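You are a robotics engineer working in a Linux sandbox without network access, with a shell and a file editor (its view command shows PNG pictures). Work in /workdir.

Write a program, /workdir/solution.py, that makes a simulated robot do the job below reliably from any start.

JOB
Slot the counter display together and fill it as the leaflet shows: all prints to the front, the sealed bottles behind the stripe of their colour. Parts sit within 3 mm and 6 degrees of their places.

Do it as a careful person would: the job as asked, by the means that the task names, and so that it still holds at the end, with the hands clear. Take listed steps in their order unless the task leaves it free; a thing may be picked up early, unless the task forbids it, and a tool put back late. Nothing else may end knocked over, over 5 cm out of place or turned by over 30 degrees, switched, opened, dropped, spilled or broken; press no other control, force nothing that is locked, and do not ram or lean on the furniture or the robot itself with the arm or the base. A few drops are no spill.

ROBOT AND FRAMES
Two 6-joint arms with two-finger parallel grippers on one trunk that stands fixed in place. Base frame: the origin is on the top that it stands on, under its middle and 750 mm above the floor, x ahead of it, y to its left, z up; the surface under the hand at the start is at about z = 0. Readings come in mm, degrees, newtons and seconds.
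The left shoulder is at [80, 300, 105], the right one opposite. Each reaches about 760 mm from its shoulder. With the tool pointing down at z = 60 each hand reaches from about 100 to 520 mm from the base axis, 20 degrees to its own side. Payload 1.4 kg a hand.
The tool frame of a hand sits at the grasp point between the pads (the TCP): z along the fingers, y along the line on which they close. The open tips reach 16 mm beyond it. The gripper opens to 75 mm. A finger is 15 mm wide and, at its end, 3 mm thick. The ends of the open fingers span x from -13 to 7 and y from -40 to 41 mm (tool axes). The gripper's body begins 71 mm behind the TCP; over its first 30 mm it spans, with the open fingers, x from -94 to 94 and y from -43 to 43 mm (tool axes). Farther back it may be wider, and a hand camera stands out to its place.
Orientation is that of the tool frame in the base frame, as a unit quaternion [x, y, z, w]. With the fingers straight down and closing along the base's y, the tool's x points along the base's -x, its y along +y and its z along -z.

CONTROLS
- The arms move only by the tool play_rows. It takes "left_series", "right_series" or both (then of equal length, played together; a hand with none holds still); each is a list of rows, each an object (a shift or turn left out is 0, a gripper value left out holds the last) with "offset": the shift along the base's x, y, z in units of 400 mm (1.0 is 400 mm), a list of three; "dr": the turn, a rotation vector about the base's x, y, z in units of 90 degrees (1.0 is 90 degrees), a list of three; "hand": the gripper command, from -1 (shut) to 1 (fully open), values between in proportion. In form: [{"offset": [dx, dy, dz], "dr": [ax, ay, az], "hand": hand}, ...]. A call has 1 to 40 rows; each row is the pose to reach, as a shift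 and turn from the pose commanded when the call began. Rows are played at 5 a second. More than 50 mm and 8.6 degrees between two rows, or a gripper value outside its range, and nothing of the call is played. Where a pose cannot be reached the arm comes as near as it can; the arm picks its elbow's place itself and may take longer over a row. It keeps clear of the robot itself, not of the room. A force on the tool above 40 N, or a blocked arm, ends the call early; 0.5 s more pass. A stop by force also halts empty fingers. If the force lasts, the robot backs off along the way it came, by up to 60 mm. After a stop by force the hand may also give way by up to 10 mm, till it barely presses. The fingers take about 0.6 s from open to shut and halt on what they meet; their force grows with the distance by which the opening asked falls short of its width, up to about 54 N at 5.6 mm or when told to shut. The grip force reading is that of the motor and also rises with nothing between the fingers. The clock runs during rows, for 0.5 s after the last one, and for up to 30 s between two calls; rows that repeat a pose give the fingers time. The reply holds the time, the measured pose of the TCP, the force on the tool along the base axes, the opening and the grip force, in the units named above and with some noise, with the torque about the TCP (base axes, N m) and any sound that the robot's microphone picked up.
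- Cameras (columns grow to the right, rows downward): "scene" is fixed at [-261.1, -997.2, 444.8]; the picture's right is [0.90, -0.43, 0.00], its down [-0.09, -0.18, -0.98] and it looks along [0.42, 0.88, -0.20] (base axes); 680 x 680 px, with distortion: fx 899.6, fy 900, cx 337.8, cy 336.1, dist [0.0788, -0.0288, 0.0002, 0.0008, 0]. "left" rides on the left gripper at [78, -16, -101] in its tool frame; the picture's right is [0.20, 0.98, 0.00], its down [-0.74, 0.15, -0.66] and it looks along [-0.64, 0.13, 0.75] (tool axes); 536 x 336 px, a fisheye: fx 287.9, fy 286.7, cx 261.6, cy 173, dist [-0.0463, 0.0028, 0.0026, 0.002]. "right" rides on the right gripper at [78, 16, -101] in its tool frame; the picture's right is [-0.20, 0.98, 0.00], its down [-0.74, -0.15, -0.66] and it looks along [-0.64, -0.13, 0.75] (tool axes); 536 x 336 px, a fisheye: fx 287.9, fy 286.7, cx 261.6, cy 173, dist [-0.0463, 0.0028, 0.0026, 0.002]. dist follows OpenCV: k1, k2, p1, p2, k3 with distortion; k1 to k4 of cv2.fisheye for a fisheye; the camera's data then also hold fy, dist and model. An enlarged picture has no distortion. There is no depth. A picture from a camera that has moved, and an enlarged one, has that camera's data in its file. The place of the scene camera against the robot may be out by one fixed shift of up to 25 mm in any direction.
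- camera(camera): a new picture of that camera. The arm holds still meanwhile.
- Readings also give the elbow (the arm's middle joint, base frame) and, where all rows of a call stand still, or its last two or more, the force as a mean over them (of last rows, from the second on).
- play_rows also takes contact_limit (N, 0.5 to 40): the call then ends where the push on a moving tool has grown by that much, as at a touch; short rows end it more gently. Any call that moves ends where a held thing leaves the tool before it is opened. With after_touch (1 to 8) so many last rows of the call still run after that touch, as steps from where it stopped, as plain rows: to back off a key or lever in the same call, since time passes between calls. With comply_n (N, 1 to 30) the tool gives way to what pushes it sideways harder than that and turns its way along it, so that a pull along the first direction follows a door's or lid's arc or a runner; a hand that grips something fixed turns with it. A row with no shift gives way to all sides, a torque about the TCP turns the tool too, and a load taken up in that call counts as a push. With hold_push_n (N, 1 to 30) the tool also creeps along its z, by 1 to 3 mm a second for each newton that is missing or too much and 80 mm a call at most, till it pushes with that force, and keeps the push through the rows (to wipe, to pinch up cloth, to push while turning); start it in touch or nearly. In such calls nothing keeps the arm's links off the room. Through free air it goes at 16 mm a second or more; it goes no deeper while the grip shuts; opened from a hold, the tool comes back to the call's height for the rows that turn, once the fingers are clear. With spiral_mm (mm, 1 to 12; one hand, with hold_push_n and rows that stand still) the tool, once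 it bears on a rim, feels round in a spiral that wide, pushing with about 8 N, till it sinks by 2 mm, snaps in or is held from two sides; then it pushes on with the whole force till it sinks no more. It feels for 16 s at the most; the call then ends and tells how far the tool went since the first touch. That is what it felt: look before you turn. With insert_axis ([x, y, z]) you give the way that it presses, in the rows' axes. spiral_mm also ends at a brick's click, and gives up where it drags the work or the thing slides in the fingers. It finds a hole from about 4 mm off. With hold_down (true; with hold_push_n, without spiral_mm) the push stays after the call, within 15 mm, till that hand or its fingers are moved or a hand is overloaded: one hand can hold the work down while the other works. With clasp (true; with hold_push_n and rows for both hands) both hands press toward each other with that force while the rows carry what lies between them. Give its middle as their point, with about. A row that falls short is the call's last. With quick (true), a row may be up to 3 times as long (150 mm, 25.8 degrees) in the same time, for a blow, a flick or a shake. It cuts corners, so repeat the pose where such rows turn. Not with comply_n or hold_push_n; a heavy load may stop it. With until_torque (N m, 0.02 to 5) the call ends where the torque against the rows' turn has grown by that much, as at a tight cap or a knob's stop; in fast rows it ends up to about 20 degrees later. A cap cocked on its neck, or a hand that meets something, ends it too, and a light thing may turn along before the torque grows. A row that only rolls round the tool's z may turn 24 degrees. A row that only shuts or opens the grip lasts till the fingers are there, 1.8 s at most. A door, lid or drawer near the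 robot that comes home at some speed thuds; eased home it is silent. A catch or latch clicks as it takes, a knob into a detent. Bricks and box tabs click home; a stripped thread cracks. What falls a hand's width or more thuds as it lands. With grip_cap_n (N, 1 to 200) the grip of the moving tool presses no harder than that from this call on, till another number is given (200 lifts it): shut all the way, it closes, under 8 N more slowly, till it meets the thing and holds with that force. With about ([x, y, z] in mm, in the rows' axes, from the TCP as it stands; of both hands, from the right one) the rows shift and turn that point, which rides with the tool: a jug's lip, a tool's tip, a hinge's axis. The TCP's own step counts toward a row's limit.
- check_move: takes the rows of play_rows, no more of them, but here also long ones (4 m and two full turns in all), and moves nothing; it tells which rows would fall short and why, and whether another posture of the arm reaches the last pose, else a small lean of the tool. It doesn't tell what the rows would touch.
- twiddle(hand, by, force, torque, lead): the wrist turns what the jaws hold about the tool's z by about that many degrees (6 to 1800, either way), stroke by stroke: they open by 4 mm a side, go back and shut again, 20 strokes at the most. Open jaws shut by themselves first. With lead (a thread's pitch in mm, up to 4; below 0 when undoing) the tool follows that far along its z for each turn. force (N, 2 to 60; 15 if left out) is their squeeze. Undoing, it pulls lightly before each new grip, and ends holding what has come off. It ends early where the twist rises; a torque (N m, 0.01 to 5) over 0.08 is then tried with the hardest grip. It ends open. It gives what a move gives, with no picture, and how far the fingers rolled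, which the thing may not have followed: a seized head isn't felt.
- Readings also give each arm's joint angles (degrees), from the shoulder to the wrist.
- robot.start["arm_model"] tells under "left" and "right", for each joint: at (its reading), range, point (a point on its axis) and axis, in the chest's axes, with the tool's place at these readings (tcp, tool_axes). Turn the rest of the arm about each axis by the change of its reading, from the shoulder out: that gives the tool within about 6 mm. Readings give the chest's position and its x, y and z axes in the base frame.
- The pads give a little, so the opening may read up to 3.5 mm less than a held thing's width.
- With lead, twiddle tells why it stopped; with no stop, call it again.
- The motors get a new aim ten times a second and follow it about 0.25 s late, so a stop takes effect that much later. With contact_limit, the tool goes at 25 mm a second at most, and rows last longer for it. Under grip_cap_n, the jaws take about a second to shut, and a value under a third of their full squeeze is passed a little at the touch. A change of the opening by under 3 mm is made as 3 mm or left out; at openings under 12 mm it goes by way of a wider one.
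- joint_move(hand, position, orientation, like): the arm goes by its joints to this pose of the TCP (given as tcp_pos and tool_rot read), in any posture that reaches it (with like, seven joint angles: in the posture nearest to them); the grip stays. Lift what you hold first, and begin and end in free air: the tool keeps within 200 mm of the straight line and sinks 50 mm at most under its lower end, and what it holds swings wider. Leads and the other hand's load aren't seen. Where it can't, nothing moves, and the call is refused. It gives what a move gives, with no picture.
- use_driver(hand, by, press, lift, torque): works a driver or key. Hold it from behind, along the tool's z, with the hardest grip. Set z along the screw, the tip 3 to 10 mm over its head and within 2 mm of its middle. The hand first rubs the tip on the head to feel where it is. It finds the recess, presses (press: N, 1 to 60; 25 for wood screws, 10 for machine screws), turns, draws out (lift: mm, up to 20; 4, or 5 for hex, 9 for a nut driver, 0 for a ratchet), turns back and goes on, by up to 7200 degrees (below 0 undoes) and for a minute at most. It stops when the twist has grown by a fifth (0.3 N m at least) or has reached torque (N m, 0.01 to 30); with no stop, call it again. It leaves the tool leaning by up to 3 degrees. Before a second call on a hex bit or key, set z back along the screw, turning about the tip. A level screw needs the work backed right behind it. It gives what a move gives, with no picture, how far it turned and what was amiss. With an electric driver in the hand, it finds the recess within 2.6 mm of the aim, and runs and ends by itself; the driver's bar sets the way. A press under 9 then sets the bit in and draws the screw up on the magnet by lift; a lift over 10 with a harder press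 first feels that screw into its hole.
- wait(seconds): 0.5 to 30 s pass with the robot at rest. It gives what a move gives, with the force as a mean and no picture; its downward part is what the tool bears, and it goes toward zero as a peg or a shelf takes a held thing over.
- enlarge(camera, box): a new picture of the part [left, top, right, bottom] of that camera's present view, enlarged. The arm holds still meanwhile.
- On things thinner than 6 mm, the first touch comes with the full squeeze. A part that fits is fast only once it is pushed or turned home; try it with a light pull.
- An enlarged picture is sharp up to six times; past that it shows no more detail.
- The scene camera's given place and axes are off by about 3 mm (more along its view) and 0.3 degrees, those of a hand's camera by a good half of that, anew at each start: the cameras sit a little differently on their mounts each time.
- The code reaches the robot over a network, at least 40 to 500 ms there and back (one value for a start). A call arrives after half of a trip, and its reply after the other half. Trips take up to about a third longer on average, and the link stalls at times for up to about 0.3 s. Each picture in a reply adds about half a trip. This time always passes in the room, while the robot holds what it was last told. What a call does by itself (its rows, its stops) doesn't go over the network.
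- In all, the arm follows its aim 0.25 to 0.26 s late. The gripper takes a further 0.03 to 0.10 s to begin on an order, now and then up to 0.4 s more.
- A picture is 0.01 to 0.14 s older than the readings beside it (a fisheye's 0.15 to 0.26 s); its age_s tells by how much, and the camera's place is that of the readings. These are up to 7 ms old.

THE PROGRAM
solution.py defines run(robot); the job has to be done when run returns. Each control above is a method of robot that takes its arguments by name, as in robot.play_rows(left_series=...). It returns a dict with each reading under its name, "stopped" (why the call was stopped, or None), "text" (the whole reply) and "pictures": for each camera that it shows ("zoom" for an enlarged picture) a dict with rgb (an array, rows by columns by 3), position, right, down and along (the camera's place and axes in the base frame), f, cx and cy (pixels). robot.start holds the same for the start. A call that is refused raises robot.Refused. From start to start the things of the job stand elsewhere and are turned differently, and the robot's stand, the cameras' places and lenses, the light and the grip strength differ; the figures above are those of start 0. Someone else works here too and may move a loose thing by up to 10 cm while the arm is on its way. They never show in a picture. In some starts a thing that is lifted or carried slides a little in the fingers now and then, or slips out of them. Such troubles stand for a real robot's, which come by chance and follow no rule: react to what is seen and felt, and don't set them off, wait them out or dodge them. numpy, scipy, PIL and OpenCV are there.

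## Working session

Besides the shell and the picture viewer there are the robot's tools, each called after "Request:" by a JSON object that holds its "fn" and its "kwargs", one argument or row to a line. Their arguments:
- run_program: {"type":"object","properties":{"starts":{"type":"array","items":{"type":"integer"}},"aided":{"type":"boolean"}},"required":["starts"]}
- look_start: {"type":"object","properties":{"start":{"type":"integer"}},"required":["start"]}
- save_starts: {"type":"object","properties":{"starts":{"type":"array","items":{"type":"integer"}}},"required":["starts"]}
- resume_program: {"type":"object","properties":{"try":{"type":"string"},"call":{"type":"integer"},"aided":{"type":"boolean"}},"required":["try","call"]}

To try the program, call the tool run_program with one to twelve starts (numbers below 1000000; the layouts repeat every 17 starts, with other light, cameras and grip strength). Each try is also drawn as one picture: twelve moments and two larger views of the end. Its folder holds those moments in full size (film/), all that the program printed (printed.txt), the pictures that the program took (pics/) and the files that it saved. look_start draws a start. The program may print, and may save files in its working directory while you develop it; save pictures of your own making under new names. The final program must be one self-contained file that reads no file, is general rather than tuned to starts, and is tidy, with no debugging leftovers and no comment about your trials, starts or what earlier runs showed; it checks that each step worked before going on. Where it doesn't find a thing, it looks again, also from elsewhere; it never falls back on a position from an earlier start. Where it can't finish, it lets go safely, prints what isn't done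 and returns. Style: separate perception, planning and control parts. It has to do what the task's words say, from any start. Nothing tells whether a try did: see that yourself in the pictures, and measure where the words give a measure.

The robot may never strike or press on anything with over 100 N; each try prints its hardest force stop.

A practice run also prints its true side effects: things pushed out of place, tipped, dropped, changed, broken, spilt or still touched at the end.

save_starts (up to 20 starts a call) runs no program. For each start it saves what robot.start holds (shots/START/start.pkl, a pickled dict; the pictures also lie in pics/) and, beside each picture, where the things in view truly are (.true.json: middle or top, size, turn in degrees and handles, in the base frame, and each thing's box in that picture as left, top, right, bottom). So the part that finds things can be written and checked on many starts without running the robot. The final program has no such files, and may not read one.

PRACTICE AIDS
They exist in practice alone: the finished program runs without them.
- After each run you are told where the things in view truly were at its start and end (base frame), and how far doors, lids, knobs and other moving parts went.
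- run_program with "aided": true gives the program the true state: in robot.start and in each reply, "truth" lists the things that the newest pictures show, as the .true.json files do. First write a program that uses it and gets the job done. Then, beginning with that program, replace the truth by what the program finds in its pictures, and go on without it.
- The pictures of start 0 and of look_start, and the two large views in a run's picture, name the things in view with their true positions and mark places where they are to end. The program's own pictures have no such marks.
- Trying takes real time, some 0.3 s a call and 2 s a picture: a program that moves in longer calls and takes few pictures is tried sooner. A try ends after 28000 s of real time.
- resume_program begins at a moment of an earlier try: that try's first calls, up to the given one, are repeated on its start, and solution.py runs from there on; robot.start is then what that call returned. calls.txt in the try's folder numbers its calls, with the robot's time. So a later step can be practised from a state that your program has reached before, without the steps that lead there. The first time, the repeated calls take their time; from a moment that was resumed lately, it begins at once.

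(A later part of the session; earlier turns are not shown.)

```bash
cd /workdir; cat src/4_edges.py src/4b_bottles.py src/5_scene.py
```

```text
class Edges:
    """Edge points of a shape, paired with the places where a picture shows them."""

    def __init__(self, view, shape, placed, scenery, reach):
        """Looks within reach pixels of where the edges are expected, with the shape so placed before the camera."""
        self.view = view
        expect = round_edges if isinstance(shape, Round) else sharp_edges
        points, tangents, outward, contrast, either_way, trust = expect(view, shape, placed, scenery)
        seen = apply(placed, points)
        pixels = view.project(seen)
        step = view.project(apply(placed, points + 0.2 * tangents)) - pixels
        length = np.linalg.norm(step, axis=1) / 0.2 * np.linalg.norm(seen, axis=1) / view.focal[0]
        normals = unit(step)[:, ::-1] * (-1, 1)
        normals *= np.sign(np.sum((view.project(apply(placed, points + 0.2 * outward)) - pixels) * normals, 1))[:, None]
        keep = length > 0.1

        self.points, self.normals = points[keep], normals[keep]
        self.trust = (trust * np.minimum(length, 1.0) ** 0.5)[keep]
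        place, strength = view.find_steps(pixels[keep], self.normals, unit(contrast[keep]), either_way[keep], reach)
        self.pixels = pixels[keep] + place[:, None] * self.normals
        self.weights = self.trust * np.clip((strength - 2) / 8, 0, 1)

    def errors(self, placed):
        """How far, in pixels, each point misses its edge."""
        return np.sum((self.view.project(apply(placed, self.points)) - self.pixels) * self.normals, 1)

    def equations(self, placed, scale):
        """Normal equations for a small move of the shape along its own axes; errors beyond scale count little."""
        errors = self.errors(placed)
        slope = np.column_stack([self.errors(placed @ shift(*axis * 0.01)) - errors for axis in (X, Y, Z)]) / 0.01
        slope = np.hstack([slope, np.radians(np.cross(self.points, slope))])
        weight = (self.weights / (1 + (errors / scale) ** 2) / (2 * scale)) ** 2
        return slope.T @ (slope * weight[:, None]), slope.T @ (weight * errors)

    def agreement(self, placed, within):
        """The share of the expected edges that the picture shows in their places."""
        good = (np.abs(self.errors(placed)) < within) & (self.weights > 0)
        return np.sum(good * self.trust ** 2) / (np.sum(self.trust ** 2) + 3)


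def sharp_edges(view, shape, placed, scenery):
    """The edge points of flat-faced solids that should show.

    With each come its tangent, its outer side, the colour gained toward that side, whether the colour may as well
    be lost, and how far to trust it.
    """
    points, across, crease, faces_eye = shape.outline(inverse(placed)[:3, 3])
    index = np.flatnonzero(faces_eye & view.shows(apply(placed, points)))
    seen = apply(placed, points[index])
    gap = (0.5 * shape.radii[index, None] + 0.5) * across[index] @ placed[:3, :3].T
    inside, outside = trace(unit(seen - gap), scenery), trace(unit(seen + gap), scenery)
    own = shape.planes[shape.owners[index]]
    keep = np.ones(len(index), bool)
    for side, (depth, _, _) in zip((-1, 1), (inside, outside)):
        met = apply(inverse(placed), unit(seen + side * gap) * np.minimum(depth, 1e4)[:, None])
        on_own = np.max(np.einsum("nfk,nk->nf", own[..., :3], met) + own[..., 3], axis=1) < 0.2
        keep &= (depth > np.linalg.norm(seen, axis=1) - 4) | on_own
    alike = np.abs(outside[1] - inside[1]).max(axis=1) < 1
    contrast = np.where(alike[:, None], inside[1], outside[1] * outside[2][:, None] - inside[1] * inside[2][:, None])
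    keep &= np.where(alike, crease[index] | (inside[2] != outside[2]), np.linalg.norm(contrast, axis=1) > 15)
    index, alike = index[keep], alike[keep]
    return points[index], shape.tangents[index], across[index], contrast[keep], alike, np.where(alike, 0.35, 1.0)


def round_edges(view, shape, placed, scenery):
    """The same for a round thing: its rings and flanks."""
    eye = inverse(placed)[:3, 3]
    bearing, rows = np.arctan2(eye[1], eye[0]), []

    def add(radius, height, angle, flank, contrast, trust):
        out = np.array([np.cos(bearing + angle), np.sin(bearing + angle), 0])
        around = np.cross(Z, out)
        tangent, outward = (Z, out) if flank else (around, Z if abs(angle) < np.radians(80) else out)
        rows.append(np.r_[radius * out + height * Z, tangent, outward, contrast, trust])

    for radius, height, (first, last), contrast, trust in shape.rings:
        for angle in np.radians(np.linspace(first, last, round((last - first) * radius / 130))):
            for side in (-1, 1):
                add(radius, height, side * angle, False, contrast, trust)
    for radius, (low, high), contrast, trust in shape.flanks:
        for height in np.arange(low, high, 2.5):
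            for side in (-1, 1):
                add(radius, height, side * np.arccos(min(radius / np.hypot(*eye[:2]), 1)), True, contrast, trust)
    rows = np.array(rows)
    rows = rows[in_sight(view, apply(placed, rows[:, :3]), [item for item in scenery if item[1] is not placed])]
    return rows[:, 0:3], rows[:, 3:6], rows[:, 6:9], rows[:, 9:12], np.zeros(len(rows), bool), rows[:, 12]


def in_sight(view, points, scenery):
    """Which points lie in the picture with nothing in front of them."""
    return view.shows(points) & (trace(unit(points), scenery)[0] > np.linalg.norm(points, axis=1) - 4)


def trace(directions, scenery):
    """Distance, expected colour and shade along rays from the camera, among (shape, pose) pairs."""
    distance = np.full(len(directions), np.inf)
    colour, shade = np.tile(np.array(TABLE, float), (len(directions), 1)), np.ones(len(directions))
    for shape, placed in scenery:
        origin, rays = inverse(placed)[:3, 3], directions @ placed[:3, :3]
        near = np.flatnonzero(np.linalg.norm(np.cross(shape.middle - origin, rays), axis=1) < shape.extent)
        if len(near):
            reach, solid, normal = shape.cast(origin, rays[near])
            nearer = reach < distance[near]
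            near = near[nearer]
            distance[near], colour[near] = reach[nearer], shape.colours[solid[nearer]]
            shade[near] = np.where(normal[nearer, 2] > 0.5, 1.0, 0.7)
    return distance, colour, shade


def fit(view, things, others, reaches):
    """Moves the things, within their play, till their edges lie on the picture's; others only hide them.

    Reaches are in degrees of view. Returns how well each thing agrees with the picture.
    """
    eye = inverse(view.pose)
    placed = {thing: eye @ thing.pose for thing in things}
    fixed = [(other.shape, eye @ other.pose) for other in others]
    index = {thing: slice(6 * k, 6 * k + 6) for k, thing in enumerate(things)}

    def frame(thing):
        if thing.carrier in placed:
            return placed[thing.carrier]
        return eye if thing.carrier is None else eye @ thing.carrier.pose

    for reach in reaches:
        reach = max(np.radians(reach) * view.focal[0], 2.0)
        scenery = fixed + [(thing.shape, placed[thing]) for thing in things]
        edges = {thing: Edges(view, thing.shape, placed[thing], scenery, reach) for thing in things}
        for _ in range(3):
            normal, right = np.zeros((6 * len(things),) * 2), np.zeros(6 * len(things))
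            for thing in things:
                own = index[thing]
                matrix, vector = edges[thing].equations(placed[thing], max(0.5, reach / 3.5))
                slope = np.zeros((6, len(right)))
                slope[:, own] = np.eye(6)
                if thing.carrier in placed:
                    slope[:, index[thing.carrier]] = -carried_motion(thing.home)
                slope /= thing.play[:, None]
                stray = six_of(inverse(frame(thing) @ thing.home) @ placed[thing]) / thing.play
                normal += slope.T @ slope
                right += slope.T @ stray
                normal[own, own] += matrix
                right[own] += vector
            step = -np.linalg.solve(normal, right)
            placed = {thing: placed[thing] @ small_pose(step[index[thing]]) for thing in things}
    for thing in things:
        thing.offset = inverse(frame(thing)) @ placed[thing]
    within = max(0.8, np.radians(0.1) * view.focal[0])
    return {thing: edges[thing].agreement(placed[thing], within) for thing in things}


def carried_motion(offset):
    """The matrix that turns a small move of a carrier into that of a thing at this offset on it."""
    back = offset[:3, :3].T
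    matrix = np.zeros((6, 6))
    matrix[:3, :3] = matrix[3:, 3:] = back
    matrix[:3, 3:] = back @ np.radians(np.cross(np.eye(3), offset[:3, 3])).T
    return matrix


def search(view, things, others, xs, ys, yaws):
    """Finds where on the table the first thing, with those that it carries, looks most like the picture."""
    eye, root = inverse(view.pose), things[0]
    parts = [(thing.shape, inverse(root.pose) @ thing.pose) for thing in things]
    hiding = [(other.shape, eye @ other.pose) for other in others]
    low, high = root.shape.corners.min(axis=0) - 12, root.shape.corners.max(axis=0) + 12
    spacing = np.sqrt(np.prod((high - low)[:2]) / 1400)
    ground = np.mgrid[low[0]:high[0]:spacing, low[1]:high[1]:spacing, 0:1].reshape(3, -1).T
    ground[:, :2] += np.random.default_rng(0).uniform(-0.5, 0.5, (len(ground), 2)) * spacing

    def best_near(x, y, yaw, span, step):
        placed = eye @ flat_pose(x, y, yaw)
        points = apply(placed, ground)
        rays = unit(points)
        depth, colour, shade = trace(rays, [(shape, placed @ offset) for shape, offset in parts])
        points = np.where(np.isfinite(depth)[:, None], rays * np.minimum(depth, 1e4)[:, None], points)
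        shown = np.isinf(trace(rays, hiding)[0]) & view.shows(points)
        if shown.mean() < 0.3:
            return -1.0, x, y, yaw
        moves = np.mgrid[-span:span + 0.1:step, -span:span + 0.1:step, 0:1].reshape(3, -1).T
        found = np.sqrt(view.sample(view.project(points[shown] + (moves @ eye[:3, :3].T)[:, None])))
        wanted = np.sqrt(colour * shade[:, None])[shown]
        found = unit((found - found.mean(axis=1, keepdims=True)).reshape(len(moves), -1))
        scores = found @ unit((wanted - wanted.mean(axis=0)).ravel()) * min(1.0, shown.mean() / 0.6) ** 0.5
        return (scores.max(), *(moves[scores.argmax(), :2] + (x, y)), yaw)

    coarse = sorted((best_near(x, y, yaw, 20, 8) for x in np.arange(xs[0] + 20, xs[1] + 20, 48)
                     for y in np.arange(ys[0] + 20, ys[1] + 20, 48) for yaw in yaws), reverse=True)
    score, x, y, yaw = max(best_near(x, y, yaw + more, 6, 2) for _, x, y, yaw in coarse[:4] for more in range(-6, 7, 2))
    return flat_pose(x, y, yaw), score


def hues(colours):
    """Two numbers for a colour whatever its brightness: red against green, and yellow against blue."""
    colours = np.asarray(colours, np.float32)
    return colours @ np.float32([[1, 0.5], [-1, 0.5], [0, -1]]) / (colours.mean(axis=-1, keepdims=True) + 3)


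def bottle_likeness(view, white, places):
    """For each kind: how much the picture looks like such a bottle standing at each place. And how much of it shows."""
    toward = unit((view.pose[:3, 3] - places) * (1, 1, 0))[:, None]
    eye, picture = inverse(view.pose), hues(view.smooth * np.float32(150 / white))
    hidden = np.zeros(picture.shape[:2], np.uint8)
    for solid in view.fingers.shape.solids:
        corners = apply(eye @ view.fingers.pose, solid.corners)
        points = np.linspace(corners[:, None] + 0 * corners, corners[None] + 0 * corners[:, None], 6).reshape(-1, 3)
        cv2.fillConvexPoly(hidden, cv2.convexHull(view.project(points[points[:, 2] > 5]).astype(np.int32)), 1)

    def sight(radius, heights, angles):
        angle, height = np.reshape(np.meshgrid(np.radians(angles), heights), (2, -1, 1))
        points = places[:, None] + radius * (np.cos(angle) * toward + np.sin(angle) * np.cross(Z, toward)) + height * Z
        points = apply(eye, points)
        pixels = view.project(points)
        return view.sample(pixels, picture), view.shows(points) & (view.sample(pixels, hidden) == 0)

    def match(part, colour, spread):
        return np.mean(part[1] * np.exp(-0.5 * np.sum((part[0] - hues(colour)) ** 2, axis=-1) / spread ** 2), axis=1)

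    button, collar = sight(6.5, (102, 109, 115), (-50, 0, 50, 180)), sight(10.5, (79, 85, 91), (-45, 0, 45))
    band, paper = sight(LABEL_RADIUS, (47, 51), (-50, -25, 0, 25, 50)), sight(LABEL_RADIUS, (30, 39), (-50, -25, 0, 25, 50))
    body = sight(18, (60,), (-70, -35, 0, 35, 70))
    shown = np.mean([part[1].mean(axis=1) for part in (button, collar, band, paper)], axis=0)
    plain = match(paper, (100, 100, 100), 0.12) * (0.5 + 0.5 * match(body, LIQUID, 0.25))
    likeness = {}
    for kind, (stripe, cap) in BOTTLE_COLOURS.items():
        sprayer = (match(button, cap, 0.11) + match(collar, cap, 0.13)) / 2
        likeness[kind] = 0.4 * sprayer + 0.6 * (sprayer * match(band, stripe, 0.18) * plain) ** (1 / 2)
    return likeness, shown


def spot_bottles(views, white, xs, ys):
    """Places (score, kind, x, y) where the pictures show a standing bottle, the likeliest first."""
    grid = np.mgrid[xs[0]:xs[1]:2.5, ys[0]:ys[1]:2.5, 2:3][..., 0]
    places = grid.reshape(3, -1).T
    found = [bottle_likeness(view, white, places) for view in views]
    shown = np.maximum(sum(shown for _, shown in found), 0.5 + 0.35 * len(views))
    peaks = []
    for kind in BOTTLE_COLOURS:
        score = (sum(likeness[kind] for likeness, _ in found) / shown).reshape(grid.shape[1:]).astype(np.float32)
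        score = cv2.GaussianBlur(score, (0, 0), 0.7)
        for i, j in np.argwhere((score == cv2.dilate(score, np.ones((9, 9)))) & (score > 0.12)):
            peaks.append((score[i, j], kind, *grid[:2, i, j]))
    spots = []
    for peak in sorted(peaks, reverse=True):
        if all(np.hypot(peak[2] - x, peak[3] - y) > 34 for _, _, x, y in spots):
            spots.append(peak)
    return spots


def read_print(view, bottle, others):
    """By how much a bottle is to be turned about its axis for its word to lie on the picture's; and the misfit."""
    placed = inverse(view.pose) @ bottle.pose
    eye = inverse(placed)[:3, 3]
    angles = np.degrees(np.arctan2(eye[1], eye[0])) + np.arange(-58, 59.0)
    around = LABEL_RADIUS * np.stack([np.cos(np.radians(angles)), np.sin(np.radians(angles)), 0 * angles], -1)
    points = apply(placed, around + np.arange(26, 42, 0.5)[:, None, None] * Z)
    shown = in_sight(view, points[-8], [(other.shape, inverse(view.pose) @ other.pose) for other in others])
    if shown.sum() < 60:
        return 0.0, 1.0
    light = view.sample(view.project(points), view.rgb).mean(axis=-1)
    paper = cv2.blur(cv2.dilate(np.percentile(light, 90, axis=0)[None], np.ones((1, 9))), (15, 1))[0]
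    ink = (1 - light[-15:].mean(axis=0) / (paper + 1))[shown]
    word = np.array(list(PRINTS[bottle.kind]), float) * 0.8 / 9
    turns = np.arange(-90, 90, 0.5)
    wanted = np.interp(wrap(angles[shown] - turns[:, None], 180), np.arange(-60.5, 60, 3), word)
    misfit = np.var(wanted - ink, axis=1) + 0.3 * np.mean(wanted + 0.05 - ink, axis=1) ** 2
    return turns[misfit.argmin()], misfit.min() / misfit[np.abs(wrap(turns - turns[misfit.argmin()], 180)) > 8].min()


FINE, COARSE = (1.2, 0.7, 0.4, 0.25, 0.2), (3.0, 2.2, 1.5, 1.0, 0.7, 0.4, 0.25, 0.2)
IN_RACK, IN_HAND = (2, 0.3, 0.1, 1.5, 0.1, 0.3), (1, 0.25, 1, 0.3, 0.7, 0.3)
STANDING, LET_GO = (5, 5, 2.5, 0.5, 0.5, 1), (1.5, 0.7, 1.5, 2, 1.5, 0.7)
IN_OTHER_HAND, BOTTLE_IN_HAND = (1.5, 1.5, 1.5, 0.5, 0.7, 0.5), (1.5, 1.5, 0.7, 0.7, 0.7, 1)
SLID = (6, 1.5, 6, 2, 6, 2)
WORK_AREA = (170, 460), (-80, 420)


class Scene:
    """The things of the job, each where it was last seen."""

    def __init__(self, grippers):
        self.base, self.rack, self.boards = Thing("base", base_shape()), Thing("rack", rack_shape()), kit()
        self.bottles, self.grippers = [], grippers
        self.white, self.stripes = np.array(WHITE, float), {}
        for board in self.boards.values():
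            board.put(self.rack, board.in_rack, IN_RACK)

    def parts(self):
        return list(self.boards.values()) + self.bottles

    def on(self, carrier):
        """A thing and the parts that it carries."""
        return [carrier] + [part for part in self.parts() if part.carrier is carrier]

    def update(self, view, things, reaches=FINE):
        """Fits the things to a picture. Returns how well each agrees with it."""
        others = [thing for thing in self.grippers + [self.base, self.rack] + self.parts() if thing not in things]
        for thing in things:
            if thing.carrier is None:
                thing.home = thing.offset
        return fit(view, things, others, reaches)

    def best_of(self, view, part, guesses, play, reaches=FINE):
        """Fits a part from each guess of its offset, and keeps the fit that agrees best. Returns that agreement."""
        fits = []
        for guess in guesses:
            part.put(part.carrier, guess, play)
            fits.append((self.update(view, [part], reaches)[part], part.offset))
        agreement, offset = max(fits, key=lambda pair: pair[0])
        part.put(part.carrier, offset, play)
        return agreement

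    def follow(self, view, part, agreement):
        """Where a held part agrees badly with the picture, tries whether it has slid in the fingers."""
        if agreement > 0.6:
            return agreement
        offset = part.offset
        slid = self.best_of(view, part, [offset], SLID, COARSE)
        if slid < max(agreement + 0.12, 0.35):
            slid = self.best_of(view, part, [offset @ slide for slide in part.slides], SLID, COARSE) if agreement < 0.25 else 0
        if slid < max(agreement + 0.12, 0.35):
            part.offset = offset
            return agreement
        return slid

    def find(self, view, root):
        """Searches a picture for the base or the rack. Returns whether it was found."""
        before = root.offset
        root.offset, score = search(view, self.on(root), [view.fingers], *WORK_AREA, (-28, -14, 0, 14, 28))
        root.play = np.array((20, 20, 20, 5, 5, 5), float)
        found = score > 0.3 and self.update(view, self.on(root), COARSE)[root] > 0.3
        root.put(None, root.offset if found else before, ON_TABLE)
        return found

    def note_stripes(self, view):
        """Reads which kind of bottle belongs behind each stripe of the front board. Returns whether that was plain."""
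        placed = inverse(view.pose) @ self.boards["front board"].pose
        spots = np.mgrid[-39.4:40:39.4, -14:15:4, -2:-1, 12:46:4]
        points = np.stack([spots[0] + spots[1], spots[2], spots[3]], -1).reshape(3, -1, 3)
        seen = np.median(hues(view.sample(view.project(apply(placed, points))) * 150 / self.white), axis=1)
        bands = hues([band for band, _ in BOTTLE_COLOURS.values()])
        kinds = [list(BOTTLE_COLOURS)[k] for k in np.argmax(unit(seen) @ unit(bands).T, axis=1)]
        self.stripes = dict(zip((PITCH, 0, -PITCH), kinds))
        return len(set(kinds)) == 3 and np.linalg.norm(seen, axis=1).min() > 0.15

    def note_lean(self, view, ticket):
        """Finds by how much the ticket leans in its slot: its outline has to cover what is yellow. Returns that lean."""
        eye = inverse(view.pose)
        seat = eye @ self.base.pose @ ticket.seat
        points = apply(seat, np.mgrid[-26:26:1.0, -8:8:0.2, ticket.height:ticket.height + 1].reshape(3, -1).T)
        points = points[view.shows(points)]
        hiding = trace(unit(points), [(thing.shape, eye @ thing.pose) for thing in self.grippers + [self.base]])
        points = points[np.isfinite(hiding[0]) & (hiding[0] > np.linalg.norm(points, axis=1))]
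        yellow = hues(view.sample(view.project(points)[None])[0] * 150 / self.white)[:, 1] > 0.35
        places = {lean: shift(y=0.06 * lean) @ pose(turn(X * lean)) for lean in np.arange(-12, 12.1, 0.5)}
        lean = max(places, key=lambda lean: np.sum(np.isfinite(trace(unit(points), [(ticket.shape, seat @ places[lean])])[0]) == yellow))
        ticket.offset = ticket.seat @ places[lean]
        return lean

    def note_white(self, view):
        """Takes the colour of white things in this light from the base's tiles."""
        tiles = [(x, y, TILE_TOP) for x in (-30, -15, 15, 30) for y in (-PITCH, 0, PITCH)]
        pixels = view.project(apply(inverse(view.pose) @ self.base.pose, tiles))
        self.white = np.median(view.sample(pixels[None])[0], axis=0)

    def loose_spots(self, views, xs, ys):
        """Places (score, kind, x, y) outside the display where bottles seem to stand."""
        spots = spot_bottles(views, self.white, xs, ys)
        return [spot for spot in spots if np.abs(apply(inverse(self.base.pose), (*spot[2:], 0))).max() > 95]

    def note_bottles(self, views):
        """Replaces the bottles outside the display with those that the pictures show."""
        self.bottles[:] = [bottle for bottle in self.bottles if bottle.carrier is not None]
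        x, y = self.base.pose[:2, 3]
        for score, kind, *place in self.loose_spots(views, (x - 180, x + 280), (y - 30, y + 400)):
            if score > 0.18 and sum(bottle.kind == kind for bottle in self.bottles) < 2:
                self.bottles.append(Bottle(kind))
                self.bottles[-1].put(None, flat_pose(*place, 0, 2), STANDING)

    def note_print(self, view, bottle):
        """Turns a bottle about its axis as its print shows. Returns whether the print could be read."""
        others = [thing for thing in self.grippers + self.parts() if thing is not bottle]
        by, doubt = read_print(view, bottle, others)
        if doubt < 0.65:
            bottle.home, bottle.offset = bottle.home @ flat_pose(0, 0, by), bottle.offset @ flat_pose(0, 0, by)
        return doubt < 0.65
```

```bash
cd /workdir; cat src/6a_kin.py src/6b_plans.py src/7_arm.py
```

```text
# ======================================================================================
# Planning
# ======================================================================================

JOINTS = [0, 1, 3, 4, 5, 6]


class Kinematics:
    """An arm's joints, and how its true tool and camera lie against their readings."""

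    # How far these errors may go: the joints' zeros, their bending, the camera's mount, the tool's place at rest.
    SPREADS = np.r_[[2.0] * 6, 0.3, 0.3, 1.0, 1.0, [1.7] * 3, [0.2] * 3, [4.0] * 3]

    def __init__(self, start, side):
        model, chest = start["arm_model"][side], np.round(start["chest position"])
        self.rest, self.limits = np.array(model["at"])[JOINTS], np.array(model["range"])[JOINTS]
        self.points, self.axes = np.array(model["point"])[JOINTS] + chest, unit(np.array(model["axis"])[JOINTS])
        self.tool = pose(Rotation.from_matrix(np.transpose(model["tool_axes"])).as_matrix(), model["tcp"] + chest)
        self.set_errors(np.zeros(len(self.SPREADS)))

    def set_errors(self, errors):
        self.errors = errors
        self.mount_error = small_pose(errors[10:16])
        self.displacement = shift(*errors[16:] + (self.tool - self.forward(self.rest + self.misreading(self.rest)))[:3, 3])

    def chain(self, angles):
        """The tool's pose, and a point and the direction of each joint's axis."""
        link, points, axes = np.eye(4), [], []
        for point, axis, angle in zip(self.points, self.axes, angles - self.rest):
            points.append(apply(link, point))
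            axes.append(link[:3, :3] @ axis)
            rotation = turn(axis * angle)
            link = link @ pose(rotation, point - rotation @ point)
        return link @ self.tool, np.array(points), np.array(axes)

    def forward(self, angles):
        return self.chain(angles)[0]

    def jacobian(self, angles, tip=np.eye(4)):
        tool, points, axes = self.chain(angles)
        tool = tool @ tip
        return tool, np.vstack([np.radians(np.cross(axes, tool[:3, 3] - points)).T, axes.T])

    def solve(self, goal, angles, tip=np.eye(4)):
        """The readings at which the tool truly is at the goal or, where a limit forbids that, leans least about tip."""
        low, high = self.limits[:, 0] + (2.5, 2.5, 30, 2.5, 2.5, 2.5), self.limits[:, 1] - 2.5
        angles, weights = np.clip(angles, low, high), np.array([1, 1, 1, 0.1, 0.1, 0.1])
        goal, misreading = inverse(self.displacement) @ goal @ tip, self.misreading(angles)
        for _ in range(40):
            tool, slope = self.jacobian(angles + misreading, tip)
            error, slope = difference(goal, tool) * weights, slope * weights[:, None]
            step = np.linalg.lstsq(slope, error, rcond=None)[0]
            held = (angles >= high) & (step > 0) | (angles <= low) & (step < 0)
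            if held.any():
                step = np.linalg.lstsq(slope * ~held, error, rcond=None)[0]
            longest = np.abs(step).max()
            angles = np.clip(angles + step * 12 / max(longest, 12), low, high)
            if longest < 0.02:
                break
            if longest > 0.5:
                misreading = self.misreading(angles)
        return angles

    def reached(self, goal, angles):
        """The true pose that the tool takes when it is sent to the goal."""
        return self.true_forward(self.solve(goal, angles))

    def weight_torques(self, angles):
        tool, points, axes = self.chain(angles)
        centres = np.array([points[1:3].mean(axis=0), points[2:4].mean(axis=0), points[4], points[5],
                            apply(tool, (-10, 0, -95))])
        weights = np.outer([1.4, 1.0, 0.45, 0.4, 0.65], -9.8e-3 * Z)
        return np.array([np.cross(centres[k - 1:] - points[k], weights[k - 1:]).sum(axis=0) @ axes[k] for k in range(1, 5)])

    def misreading(self, angles):
        """True joint angles less the read ones."""
        return self.errors[:6] + np.r_[0, self.errors[6:10] * self.weight_torques(angles), 0]

    def true_forward(self, angles):
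        return self.displacement @ self.forward(angles + self.misreading(angles))

    def true_tool(self, angles, read):
        return self.true_forward(angles) @ inverse(self.forward(angles)) @ read

    def true_camera(self, angles, read):
        return self.true_tool(angles, read) @ self.mount_error


def calibrate(kinematics, sightings, known=()):
    """Fits the arm's errors so that the things seen stand level on the table, each in one place.

    A sighting holds the joint angles, the camera's read pose, a thing, and that thing's pose before the camera.
    The places of the known things are kept; those of the others are fitted too.
    """
    free = list(dict.fromkeys(thing for _, _, thing, _ in sightings if thing not in known))
    count = len(kinematics.SPREADS)

    def residuals(x):
        kinematics.set_errors(x[:count])
        for thing, place in zip(free, x[count:].reshape(-1, 3)):
            thing.home = thing.offset = flat_pose(*place)
        misses = [difference(thing.pose @ inverse(seen), kinematics.true_camera(angles, read))
                  for angles, read, thing, seen in sightings]
        return np.r_[np.ravel(np.array(misses) / (1, 1, 1, 0.3, 0.3, 0.3)), x[:count] / kinematics.SPREADS]

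    start = np.concatenate([kinematics.errors] + [(*thing.pose[:2, 3], yaw_of(thing.pose)) for thing in free])
    return residuals(least_squares(residuals, start, loss="soft_l1", f_scale=2.0, max_nfev=12).x)[:-count]


SAFE_HEIGHT = 170.0      # the open fingers pass over the bottles at this height

# Where the hands look from, given from the base (left hand) and from the rack (right hand).
LEFT_STATIONS = [tool_pose((35, -110, 150), -90, 15), tool_pose((5, -50, 150), -80),
                 tool_pose((35, -10, 170), 0, 25), tool_pose((5, 55, 145))]
RIGHT_STATIONS = [tool_pose((-40, -110, 175), 60, 10), tool_pose((-70, -50, 165), 20, 10),
                  tool_pose((-20, -60, 150), 90, 15), tool_pose((60, -120, 170), 90, 40)]

SEARCH_STATIONS = [tool_pose((290, 215, SAFE_HEIGHT)), tool_pose((290, 90, 215), -30, 15),
                   tool_pose((260, 320, SAFE_HEIGHT), 0, 10), tool_pose((380, 230, SAFE_HEIGHT), -50, 10)]


def gate(height, attitude=np.eye(4)):
    """The places, from a part's seat, over a slot's mouth at that height and inside it."""
    return shift(z=height + 3.5) @ attitude, shift(z=height - 10) @ attitude


def left_corner_first(inward):
    """The sign tilted in its own plane about its left corner, which is set a little toward the middle."""
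    return shift(inward - 64.5) @ pose(turn(-Y * 6)) @ shift(64.5)


# How a part goes in: the tool's pose on it, the places (from its seat) that it passes on its way down,
# the slots that it has to enter, its play once it is in, and its pose on the seat as it is let go.
Plan = namedtuple("Plan", "grasp way gates play home", defaults=[np.eye(4)])
SIDE_PLAN = Plan(tool_pose((-4, 0, 58), 0, 20), [shift(z=52)], [gate(40)], (0.4, 0.4, 0.3, 0.8, 0.3, 0.4))
SHORT_PLAN = Plan(tool_pose((-26, 0, 44), 0, 15), [shift(z=62)], [gate(50), gate(25), gate(8)],
                  (0.4, 0.4, 0.3, 1.5, 0.5, 0.4))
PLANS = {
    "left side board": SIDE_PLAN,
    "right side board": SIDE_PLAN,
    "long divider": Plan(tool_pose((-5, 0, 43), 0, 10), [flat_pose(0, 0, 20, 85), flat_pose(0, 0, 20, 16)], [gate(8)],
                         (0.4, 0.4, 0.3, 4, 0.3, 0.3)),
    "left short divider": SHORT_PLAN,
    "right short divider": SHORT_PLAN,
    "front board": Plan(tool_pose((-8, 0, 45), 0, 12), [shift(0, -4, 62), shift(0, -4, 46)], [gate(40)],
                        (0.4, 0.4, 0.3, 0.8, 0.3, 0.4)),
}
FRAME = list(PLANS)
PLANS["sign"] = Plan(tool_pose((40, 0, 160), 180, 70), [shift(0, 14, 62), shift(0, 4, 50) @ left_corner_first(2)],
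                     [gate(40, left_corner_first(2)), (shift(z=31) @ left_corner_first(0), shift(-0.5, 0, 27))],
                     (0.4, 0.4, 0.3, 1, 0.3, 0.4))
LEANING = pose(turn(X * 4.5))        # holding the ticket so, the gripper clears the bottles
PLANS["price ticket"] = Plan(tool_pose((0, 0, 37)), [shift(0, -4, 20) @ LEANING], [gate(8, LEANING)],
                             (1, 0.4, 0.3, 4, 0.3, 0.5), LEANING)
BOTTLE_PLAN = Plan(None, [], [gate(72), gate(42)], (1, 1, 0.3, 0.3, 0.3, 1))
STRIPE_STATION = tool_pose((-75, 0, 130), 0, 5)
SIGN_STATION = tool_pose((137, 72, 150), -84, 7)
BOTTLE_STATIONS = [tool_pose((40, 120, 175), 10, 10), tool_pose((80, 110, 170), 80, 10), tool_pose((-63, 120, 185), 50, 5)]
MORE_BOTTLE_STATIONS = [tool_pose((120, 20, 175), 10, 15), tool_pose((130, 170, 175), 30, 20),
                        tool_pose((20, 220, 175), 70, 20), tool_pose((-90, 130, 175), 85, 10)]
BOTTLE_GRIP = BOTTLE_HEIGHT - 6      # the height on a bottle at which it is taken
CARRY_HEIGHT = 158.0                 # a bottle's foot passes over the others at this height


def on_table(thing, z=0.0):
    return flat_pose(*thing.pose[:2, 3], yaw_of(thing.pose), z)


def raised(tool):
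    return shift(z=max(SAFE_HEIGHT - tool[2, 3], 0)) @ tool


def nudge(side, opening, by):
    """The tool's pose, from the ticket's seat, at which the finger on that side is so far past its upright face."""
    return shift(0, side * (by - 1), 27) @ pose(turn(X * 12)) @ tool_pose((0, side * opening / 2, 16))


def bottle_grasp(kinematics, bottle, seat):
    """The tool's pose on a bottle with which the arm best reaches both it and, with its print in front, its seat."""
    def cost(heading, lean, flip):
        grasp = tool_pose((0, 0, BOTTLE_GRIP), heading, lean)
        stands = flat_pose(*bottle.pose[:2, 3], yaw_of(bottle.pose) + flip, bottle.pose[2, 3])
        goals = (shift(z=12) @ stands @ grasp, shift(z=60) @ seat @ grasp)
        misses = [np.linalg.norm(difference(kinematics.reached(goal, kinematics.rest), goal)) for goal in goals]
        return sum(misses) + abs(heading) / 40 + lean / 30

    options = [(heading, lean, flip) for heading in (-40, -20, 0, 20, 40) for lean in (8, 18) for flip in (0, 180)
               if abs(wrap(yaw_of(bottle.pose) + flip + heading - bearing(kinematics, bottle.pose))) < 105]
    heading, lean, flip = min(options, key=lambda option: cost(*option))
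    return tool_pose((0, 0, BOTTLE_GRIP), heading, lean), flip


def bearing(kinematics, place):
    """The heading from an arm's shoulder to a place."""
    x, y = place[:2, 3] - kinematics.points[0, :2]
    return np.degrees(np.arctan2(y, x))


# ======================================================================================
# Control
# ======================================================================================

class Trouble(Exception):
    """A step could not be done."""


class Moved(Trouble):
    """The base or the rack is not where it was."""

    def __init__(self, thing):
        super().__init__(f"the {thing.name} is not where it was")
        self.thing = thing


class Slipped(Trouble):
    """A held part has left the fingers."""


class Arm:
    """One arm with its gripper and camera. All poses given to it and read from it are true ones."""

    FRICTION = np.array([0.25, 0.15, 0.52, 0.31, 0.28, 0.3])   # degrees by which a joint stops short of its aim
    LOAD_FRICTION = np.array([0, 0.06, 0, 0.15, 0.1, 0])       # and so much more for each N m that it bears
    BACKLASH = np.array([0.15, 0, 0, 0, 0, 0.07])              # degrees by which a link trails its motor

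    def __init__(self, robot, side):
        self.robot, self.side = robot, side
        self.kinematics = Kinematics(robot.start, side)
        self.lens = View(robot.start["pictures"][side])
        self.camera, self.fingers = Thing("camera", None), Thing("gripper", None)
        self.aim = self.read_pose(robot.start)                   # the pose last commanded, as it would be read
        self.mount = inverse(self.aim) @ self.lens.read_pose
        self.angles = self.wanted = np.array(robot.start[side + "_joint angles"])[JOINTS]
        self.sag = np.zeros(6)                                   # by how much each joint's aim has to lead at rest
        self.tip = np.eye(4)                                     # the point of the tool or its load that leads
        self.load, self.load_opening, self.taken_at = None, 0.0, None
        self.take(robot.start)

    @property
    def tool(self):
        return self.fingers.pose

    def read_pose(self, reply):
        return pose(Rotation.from_quat(reply[self.side + "_tool_rot"]).as_matrix(), reply[self.side + "_tcp_pos"])

    def take(self, reply):
        """Takes in the readings of a reply."""
        motors, read = np.array(reply[self.side + "_joint angles"])[JOINTS], self.read_pose(reply)
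        tool, slope = self.kinematics.jacobian(motors)
        self.motors = motors + np.linalg.solve(slope.T @ slope + 4 * np.eye(6), slope.T @ difference(read, tool))
        self.angles = np.clip(self.angles, self.motors - self.BACKLASH, self.motors + self.BACKLASH)
        self.opening = reply[self.side + "_opening"]
        self.fingers.shape = gripper_shape(self.opening)
        self.locate(read @ self.mount)

    def locate(self, read_camera):
        kinematics = self.kinematics
        self.read_camera = kinematics.forward(self.angles) @ inverse(kinematics.forward(self.motors)) @ read_camera
        self.camera.offset = kinematics.true_camera(self.angles, self.read_camera)
        self.fingers.offset = kinematics.true_tool(self.angles, self.read_camera @ inverse(self.mount))

    def look(self, points=None):
        """A picture: the whole view, or an enlarged part of it that holds the given points."""
        if points is None:
            picture = self.robot.camera(camera=self.side)["pictures"][self.side]
        else:
            size = np.array([self.lens.width, self.lens.height])
            pixels = np.clip(self.lens.project(apply(inverse(self.camera.pose), points)), 0, size)
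            side = int(np.clip(np.ptp(pixels, axis=0).max() + 24, 100, size.min()))
            corner = np.clip((pixels.min(axis=0) + pixels.max(axis=0) - side) / 2, 0, size - side).astype(int)
            picture = self.robot.enlarge(camera=self.side, box=np.r_[corner, corner + side].tolist())["pictures"]["zoom"]
        view = View(picture)
        self.locate(view.read_pose)
        view.pose, view.fingers = self.camera.pose, copy(self.fingers)
        return view

    def play(self, aims, opening=None, **options):
        """Commands the poses, one a row. Returns whether they were played to the end."""
        for first in range(0, len(aims), 40):
            part = aims[first:first + 40]
            rows = [{"offset": list(six[:3] / 400), "dr": list(six[3:] / 90)}
                    for six in (difference(aim, self.aim) for aim in part)]
            if opening is not None:
                rows[0]["hand"] = float(np.clip(opening / 37.5 - 1, -1, 1))
            reply = self.robot.play_rows(**{self.side + "_series": rows}, **options)
            self.take(reply)
            self.aim = self.read_pose(reply) if reply["stopped"] else part[-1]
            if self.load is not None and self.opening < self.load_opening / 2:
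                self.load, self.tip = None, np.eye(4)
                raise Slipped("it slipped out of the fingers")
            if reply["stopped"]:
                return False
            if any("out of reach" in key for key in reply):
                self.rest_here(reply)
                return False
        return True

    def rest_here(self, reply):
        """After rows that fell short, makes the pose reached the pose commanded."""
        try:
            self.take(self.robot.joint_move(hand=self.side, position=reply[self.side + "_tcp_pos"],
                                            orientation=reply[self.side + "_tool_rot"]))
        except self.robot.Refused:
            pass
        self.aim = self.read_pose(reply)

    def move(self, *goals, step=35.0, opening=None, **options):
        """Goes through the goals along straight lines, by about step a row, each joint led against its friction."""
        kinematics = self.kinematics
        aims, last, angles, lead = [self.aim], self.tool @ self.tip, self.angles, np.zeros(6)
        for goal in goals:
            six = difference(goal @ self.tip, last)
            count = int(np.ceil(max(np.linalg.norm(six[:3]) / step, np.linalg.norm(six[3:]) / 6.5, 0.01)))
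            for k in range(1, count + 1):
                between = moved(last, six * k / count) @ inverse(self.tip)
                before, angles = angles, kinematics.solve(between, angles, self.tip)
                lead = np.clip(lead + (angles - before) / 0.2, -1, 1)
                friction = self.FRICTION + self.LOAD_FRICTION * np.abs(np.r_[0, kinematics.weight_torques(angles), 0])
                aim = kinematics.forward(angles + self.sag + lead * (friction + self.BACKLASH))
                aims += rows_between(aims[-1], aim)
            last = goal @ self.tip
        self.wanted, self.angles = angles, angles - lead
        return self.play(aims[1:] + aims[-1:], opening, **options)

    def correct(self, goal, within=0.7, tries=1):
        """Moves again while the tool is off the goal that it was sent to, and learns the sag from the miss."""
        for _ in range(tries):
            six = difference(self.kinematics.true_forward(self.wanted) @ self.tip, self.tool @ self.tip)
            if max(np.linalg.norm(six[:3]), 1.5 * np.linalg.norm(six[3:])) < within:
                return
            self.learn()
            self.move(goal)

    def learn(self):
        miss = self.wanted - self.angles
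        self.sag = np.clip(self.sag + 0.6 * np.clip(miss, -0.8, 0.8), -1.3, 1.3)

    def grip(self, part):
        """Shuts the fingers. Returns whether they hold something as thick as the part."""
        self.play([self.aim] * 2, 0, grip_cap_n=part.squeeze)
        if 0.35 < self.opening and abs(self.opening + 1 - part.thickness) < 1 + part.thickness / 8:
            self.load, self.load_opening, self.taken_at = part, self.opening, self.tool
        return self.load is part

    def release(self):
        self.load, self.tip = None, np.eye(4)
        self.play([self.aim] * 2, self.opening + 12)

    def lead_with(self, part):
        """From now on the part's foot keeps to the way that is asked, where the tool cannot."""
        self.tip = shift(*(inverse(self.tool) @ part.pose)[:3, 3])


def rows_between(start, end):
    """Poses from start to end, no farther apart than a row may go."""
    six = difference(end, start)
    count = int(np.ceil(max(np.linalg.norm(six[:3]) / 48, np.linalg.norm(six[3:]) / 8.3, 0.01)))
    return [moved(start, six * k / count) for k in range(1, count + 1)]
```

```bash
cd /workdir; cat dev/hooks.py; cat dev/lib.py dev/rep.py; cat build.sh
```

```text
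# ---------------- development hooks (not part of the final program) ----------------
import pickle, traceback, time as _time, base64, os
np.set_printoptions(precision=1, suppress=True, linewidth=200)
LOG = []
RESUME = globals().get('RESUME'); STOP = globals().get('STOP')
class Recorder:
    def __init__(s, robot, first=0):
        s._r = robot; s.start = robot.start; s.Refused = robot.Refused; s.n = first; s.last = robot.start
        LOG.append(('start', s.n, {}, s._strip(robot.start)))
    def _strip(s, r):
        r = dict(r); r['pictures'] = {k: {a: b for a, b in v.items() if a != 'rgb'} for k, v in r.get('pictures', {}).items()}; return r
    def truth(s, things):
        things = things.get('things', things) if isinstance(things, dict) else things
        try:
            line = '; '.join('%s %s y%s t%s' % (_ab(t['name']), ','.join('%g' % v for v in t.get('centre', ())), t.get('yaw'), t.get('tilt')) for t in things)
        except Exception: line = str(things)[:300]
        _tr.write('%d %s\n' % (s.n, line)); _tr.flush()
    def __getattr__(s, name):
        def call(**kw):
            s.n += 1
            r = getattr(s._r, name)(**kw)
            for p in r.get('pictures', {}).values(): p['call'] = s.n
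            LOG.append((name, s.n, kw, s._strip(r)))
            if 'time_s' in r: s.last = r
            if r.get('stopped'): say('  STOPPED', s.n, r['stopped'], r['text'][:200])
            if 'truth' in r: s.truth(r['truth'])
            for k in r:
                if 'reach' in k or 'sound' in k or 'slip' in k: say('  NOTE', s.n, k, r[k])
            return r
        return call
_out = open('trace.txt', 'w'); _tr = open('truth.txt', 'w')
def say(*a):
    print(*a, file=_out); _out.flush()
_view_init = View.__init__
def _vi(s, picture):
    _view_init(s, picture); s.call = picture.get('call', 0)
View.__init__ = _vi
def _state(t):
    return dict(name=t.name, pose=t.pose, home=t.home, offset=t.offset, play=t.play, carrier=None if t.carrier is None else t.carrier.name,
                opening=2 * (np.abs(t.shape.solids[1].corners[:, 1]).max() - 27.5) if t.name == 'gripper' else None)
_fit = fit
def _ab(n): return ''.join(w[0] for w in n.split()) if ' ' in n else n
def fit(view, things, others, reaches):
    before = [_state(t) for t in things]
    q = _fit(view, things, others, reaches)
    LOG.append(('fit', view.call, dict(camera=view.pose, before=before, after=[_state(t) for t in things], others=[_state(t) for t in others], reaches=reaches), {t.name: v for t, v in q.items()}))
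    if not _quiet: say('  fit', view.call, things[0].name, six_of(things[0].pose), ' '.join('%s %.2f' % (_ab(t.name), v) for t, v in q.items()))
    return q
def _wrap(cls, name, after):
    f = getattr(cls, name, None)
    if f is None: return
    def g(self, *a, **k):
        r = f(self, *a, **k); after(self, r, *a, **k); return r
    setattr(cls, name, g)
def _watched(job, r, arm, part, *a, **k):
    P = job.place_of(part); holder = job.right if part.carrier is job.right.camera else job.left
    say('    at', (apply(P, part.foot) - part.foot).ravel(), 'rot', six_of(P)[3:], 'hand', six_of(inverse(part.pose) @ holder.tool @ pose(np.diag([-1., 1, -1]))), 'F', np.array(ROBOT.last[holder.side + '_contact_force']))
_wrap(Job, 'watch', _watched)
_best_of = Scene.best_of
def best_of(sc, view, part, guesses, play, *a):
    global _quiet; _quiet = True
    r = _best_of(sc, view, part, guesses, play, *a); _quiet = False
    say('  best_of', view.call, _ab(part.name), len(guesses), '%.2f' % r, six_of(inverse(part.seat) @ part.offset) if part.carrier is sc.base else six_of(inverse(guesses[0]) @ part.offset)); return r
Scene.best_of = best_of; _quiet = False
_wrap(Scene, 'note_lean', lambda sc, r, *a: say('  LEAN', r))
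_wrap(Scene, 'note_stripes', lambda sc, r, *a: say('  stripes', r, sc.stripes))
_wrap(Scene, 'find', lambda sc, r, view, root: say('  FIND', root.name, r, six_of(root.pose)))
_search = search
def search(*a):
    r = _search(*a); say('    search', six_of(r[0]), '%.2f' % r[1]); return r
_pass_gate = Job.pass_gate
def pass_gate(job, arm, part, over, inside, within):
    n = ROBOT.n; _pass_gate(job, arm, part, over, inside, within); say('  GATE', _ab(part.name), '%.0f' % (inside[2, 3] + 10), 'calls', ROBOT.n - n)
Job.pass_gate = pass_gate
_wrap(Arm, 'move', lambda arm, r, *g, **k: say('  move', ROBOT.n, arm.side[0], arm.tool[:3, 3].round(), 'miss', difference(arm.tool, g[-1]), 'dq', (arm.angles - arm.wanted).round(1), 'sag', arm.sag))
_wrap(Arm, 'grip', lambda arm, r, *g, **k: say('  grip', ROBOT.n, arm.side[0], arm.opening, np.array(ROBOT.last[arm.side + '_contact_force'])))
_wrap(Job, 'calibrate', lambda job, r, arm, *g, **k: say('  calibrated', arm.kinematics.errors, six_of(job.base.pose), six_of(job.rack.pose)))
_wrap(Scene, 'note_bottles', lambda sc, r, *a: say('  bottles', [(b.kind, b.pose[:2, 3].round().tolist()) for b in sc.bottles if b.carrier is None]))
_read_print = read_print
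def read_print(view, bottle, others):
    r = _read_print(view, bottle, others); say('    print %.1f doubt %.2f yaw %.1f' % (*r, yaw_of(bottle.pose) + r[0])); return r
_spot = spot_bottles
def spot_bottles(*a):
    r = _spot(*a); say('    spots', ' '.join('%s%.2f(%d,%d)' % (k[0], s, x, y) for s, k, x, y in r[:9])); return r
def _seats(job):
    pass
def _things(job):
    return [job.base, job.rack, job.left.camera, job.right.camera] + job.scene.parts()
def _save(job, k):
    T = _things(job)
    d = dict(white=job.scene.white, stripes=job.scene.stripes, loads=[a.load and T.index(a.load) for a in (job.left, job.right)], step=k, call=ROBOT.n, start=START, bottles=[b.kind for b in job.scene.bottles],
             things=[(None if t.carrier is None else T.index(t.carrier), {a: b for a, b in vars(t).items() if a not in ('shape', 'carrier')}) for t in T],
             arms=[dict({a: b for a, b in vars(arm).items() if isinstance(b, (np.ndarray, float, list))}, errors=arm.kinematics.errors) for arm in (job.left, job.right)],
             job={a: b for a, b in vars(job).items() if isinstance(b, (np.ndarray, float, int))})
    pickle.dump(d, open('ck%d.pkl' % k, 'wb'))
def _load(job, d, reply):
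    job.scene.bottles[:] = [Bottle(c) for c in d['bottles']]
    T = _things(job)
    for t, (c, v) in zip(T, d['things']):
        vars(t).update({a: b for a, b in v.items() if a in ('home', 'offset', 'play') or t in job.scene.bottles}); t.carrier = None if c is None else T[c]
    for arm, v in zip((job.left, job.right), d['arms']):
        v = dict(v); v.setdefault('tip', np.eye(4)); arm.kinematics.set_errors(v.pop('errors')); vars(arm).update(v); arm.take(reply)
    for arm in (job.left, job.right):
        arm.load = ([t for t in T if t.carrier is arm.camera] + [None])[0]
        if arm.load is not None and arm.taken_at is None: arm.load_opening = arm.opening; arm.taken_at = arm.tool
    job.scene.stripes = d.get('stripes', {})
    vars(job).update(d['job']); job.scene.white = d.get('white', np.array([160., 165, 160]))
_steps = Job.steps
def _dev_steps(job):
    steps = _steps(job); first = 0
    if RESUME:
        _load(job, CK, NOW); first = CK['step'] + 1
    def wrapped(k, name, step):
        def f():
            say('STEP', k, name, 'call', ROBOT.n, 't', ROBOT.last['time_s'])
            try: step()
            except Trouble as e: say('  TROUBLE', ROBOT.n, repr(e)); raise
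            except Exception: say(traceback.format_exc()); raise
            _save(job, k); _seats(job)
        return f
    return [(name, wrapped(k, name, step)) for k, (name, step) in enumerate(steps)][first:STOP]
Job.steps = _dev_steps
_run = run
def run(robot):
    global ROBOT, START, CK, NOW
    ROBOT = Recorder(robot); NOW = START = robot.start
    if RESUME:
        CK = pickle.loads(base64.b64decode(RESUME)); START = CK['start']; ROBOT.start = dict(START, pictures={k: dict(v, rgb=v['rgb'] if v['rgb'] is not None else np.zeros(v['size'], np.uint8)) for k, v in START['pictures'].items()}); ROBOT.n = CK['call']
    START = dict(START, pictures={k: dict(v, rgb=None, size=v['rgb'].shape if v['rgb'] is not None else v['size']) for k, v in START['pictures'].items() if k != 'scene'})
    try: _run(ROBOT)
    except Exception: print(traceback.format_exc()[-600:])
    say('END call', ROBOT.n, 't', ROBOT.last['time_s'], 'cpu', _time.process_time())
    pickle.dump(LOG, open('log.pkl', 'wb'))
import glob,os,sys,json,pickle
def load_src(g, upto='9'):
    for f in sorted(glob.glob('/workdir/src/*.py')):
        if os.path.basename(f)[0]<=upto: exec(compile(open(f).read(),f,'exec'),g)
load_src(globals())
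sys.path.append('/workdir'); from mont import mont
np.set_printoptions(precision=2,suppress=True,linewidth=200)
def rundir(r): return sorted(glob.glob(f'/workdir/runs/{r}'))[-1]
def log_of(r): return pickle.load(open(rundir(r)+'/log.pkl','rb'))
_PM={}
def pic_of(r,n,log=None):
    if r not in _PM:
        fs=[f for f in sorted(glob.glob(rundir(r)+'/pics/*.png'),key=lambda f:int(os.path.basename(f).split('_')[0])) if not os.path.basename(f).startswith('000')]
        ns=[e[1] for e in log_of(r) if e[0] in('camera','enlarge')]
        _PM[r]=dict(zip(ns,fs[-len(ns):]))
    f=_PM[r][n]; d=json.load(open(f[:-4]+'.json')); d['rgb']=cv2.imread(f)[...,::-1].copy(); return d
def bright(v,sc=1):
    im=np.clip(255*(v.rgb[...,::-1]/255)**.7,0,255).astype(np.uint8)
    return cv2.resize(im,None,fx=sc,fy=sc,interpolation=cv2.INTER_CUBIC)
def dots(im,px,col,sc=1,r=4):
    for a,c in zip(px,col if isinstance(col,list) else [col]*len(px)):
        if np.all(np.abs(a)<5000): cv2.circle(im,tuple(((a+.5)*sc*4-2).astype(int)),r,c,-1,cv2.LINE_AA,2)
_S={}
def shape_of(s):
    if not _S:
        _S.update({k:b.shape for k,b in kit().items()}); _S['base']=base_shape(); _S['rack']=rack_shape()
    if s['name']=='gripper': return gripper_shape(s['opening'])
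    if s['name'] not in _S: _S[s['name']]=Bottle(s['name'].split()[0]).shape
    return _S[s['name']]
def rebuild(states,others):
    T={}
    for s in states:
        t=Thing(s['name'],shape_of(s)); t.home,t.offset,t.play=s['home'],s['offset'],s['play']; T[s['name']+str(len(T))]=(t,s)
    for t,s in T.values():
        if s['carrier']:
            c=[u for u,q in T.values() if q['name']==s['carrier']]
            if c: t.carrier=c[0]
            else: t.carrier=Thing(s['carrier'],None); t.carrier.offset=s['pose']@inverse(s['offset'])
    O=[]
    for s in others:
        t=Thing(s['name'],shape_of(s)); t.offset=s['pose']; O.append(t)
    return [t for t,s in T.values()],O
def overlay(v,things,others,sc=1):
    im=bright(v,sc); eye=inverse(v.pose); P={t:eye@t.pose for t in things+others}; scn=[(t.shape,P[t]) for t in things+others]
    for t in things:
        e=Edges(v,t.shape,P[t],scn,max(2,np.radians(.25)*v.focal[0])); er=e.errors(eye@t.pose); w=max(0.8,np.radians(.1)*v.focal[0])
        dots(im,v.project(apply(eye@t.pose,e.points)),[(0,255,0) if abs(a)<w and b>0 else (0,0,255) for a,b in zip(er,e.weights)],sc,int(3+sc))
    return im
def fit_at(r,n,which='after',log=None):
    e=[e for e in (log or log_of(r)) if e[0]=='fit' and e[1]==n]; e=e[-1] if which=='after' else e[0]
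    v=View(pic_of(r,n)); v.pose=e[2]['camera']; return (v,*rebuild(e[2][which],e[2]['others']),e)
def plot(curves,xl,yl,title='',size=260,grid=.5):
    im=np.full((size,size,3),255,np.uint8); f=lambda x,y:np.c_[(np.array(x)-xl[0])/(xl[1]-xl[0])*size,(yl[1]-np.array(y))/(yl[1]-yl[0])*size].round().astype(np.int32)
    for g in np.arange(-100,100)*grid:
        for p in (f([g,g],yl),f(xl,[g,g])): cv2.polylines(im,[p],False,(150,)*3 if g==0 else (225,)*3)
    for (x,y),c in zip(curves,[(200,0,0),(0,0,200),(0,140,0),(0,140,200),(160,0,160),(0,0,0)]*9):
        p=f(x,y); cv2.polylines(im,[p],False,c,1,cv2.LINE_AA)
        for a in p: cv2.circle(im,tuple(a),2,c,-1)
    cv2.putText(im,title,(5,15),0,.5,(0,0,0)); cv2.rectangle(im,(0,0),(size-1,size-1),(0,0,0)); return im
if __name__=='__main__':
    r=sys.argv[1]; sc=float(sys.argv[2]); L=log_of(r); ims=[]
    for n in sys.argv[3:]:
        v,T,O,e=fit_at(r,int(n),log=L); im=overlay(v,T,O,sc); cv2.putText(im,n,(5,18),0,.6,(0,255,255),2); ims.append(im)
    mont('/workdir/v/a.png',ims,min(len(ims),max(1,int(1700//ims[0].shape[1]))),ims[0].shape[1])
import sys,glob,re,os,json
# one short report per try
for d in sorted(glob.glob('/workdir/runs/%s_start*'%sys.argv[1]),key=lambda d:int(d.split('start')[-1])):
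    if not os.path.exists(d+'/trace.txt'): print(d,'no trace'); continue
    T=open(d+'/trace.txt').read().split('\n')
    g=[l.split()[1:] for l in T if l.startswith('  GATE')]
    ev=[l.strip()[:150] for l in T if re.search('TROUBLE|STOPPED|NOTE|Error|FIND .* False|stripes False',l)]
    print(os.path.basename(d),[l for l in T if l.startswith('END')],'| long gates',' '.join('%s%s:%s'%(a[0],a[1],a[3]) for a in g if int(a[3])>22),'| lean',[l.split()[1] for l in T if 'LEAN' in l],'| finds',sum(l.startswith('  bottles') for l in T))
    for e in ev[:8]: print('    ',e)
#!/bin/sh
# build.sh final | build.sh [STOP [RUN STEP]]
cd /workdir; cat src/*.py > solution.py
if [ "$1" != final ]; then
  echo "STOP = ${1:-None}" >> solution.py
  [ -n "$2" ] && python3 -c "
import base64,pickle,glob,sys
f=sorted(glob.glob('runs/$2/ck$3.pkl'))[-1]; b=open(f,'rb').read()
print('RESUME =',base64.b64encode(b)); print(f,'call',pickle.loads(b)['call'],file=sys.stderr)" >> solution.py
  cat dev/hooks.py >> solution.py
fi
python3 -m py_compile solution.py
```

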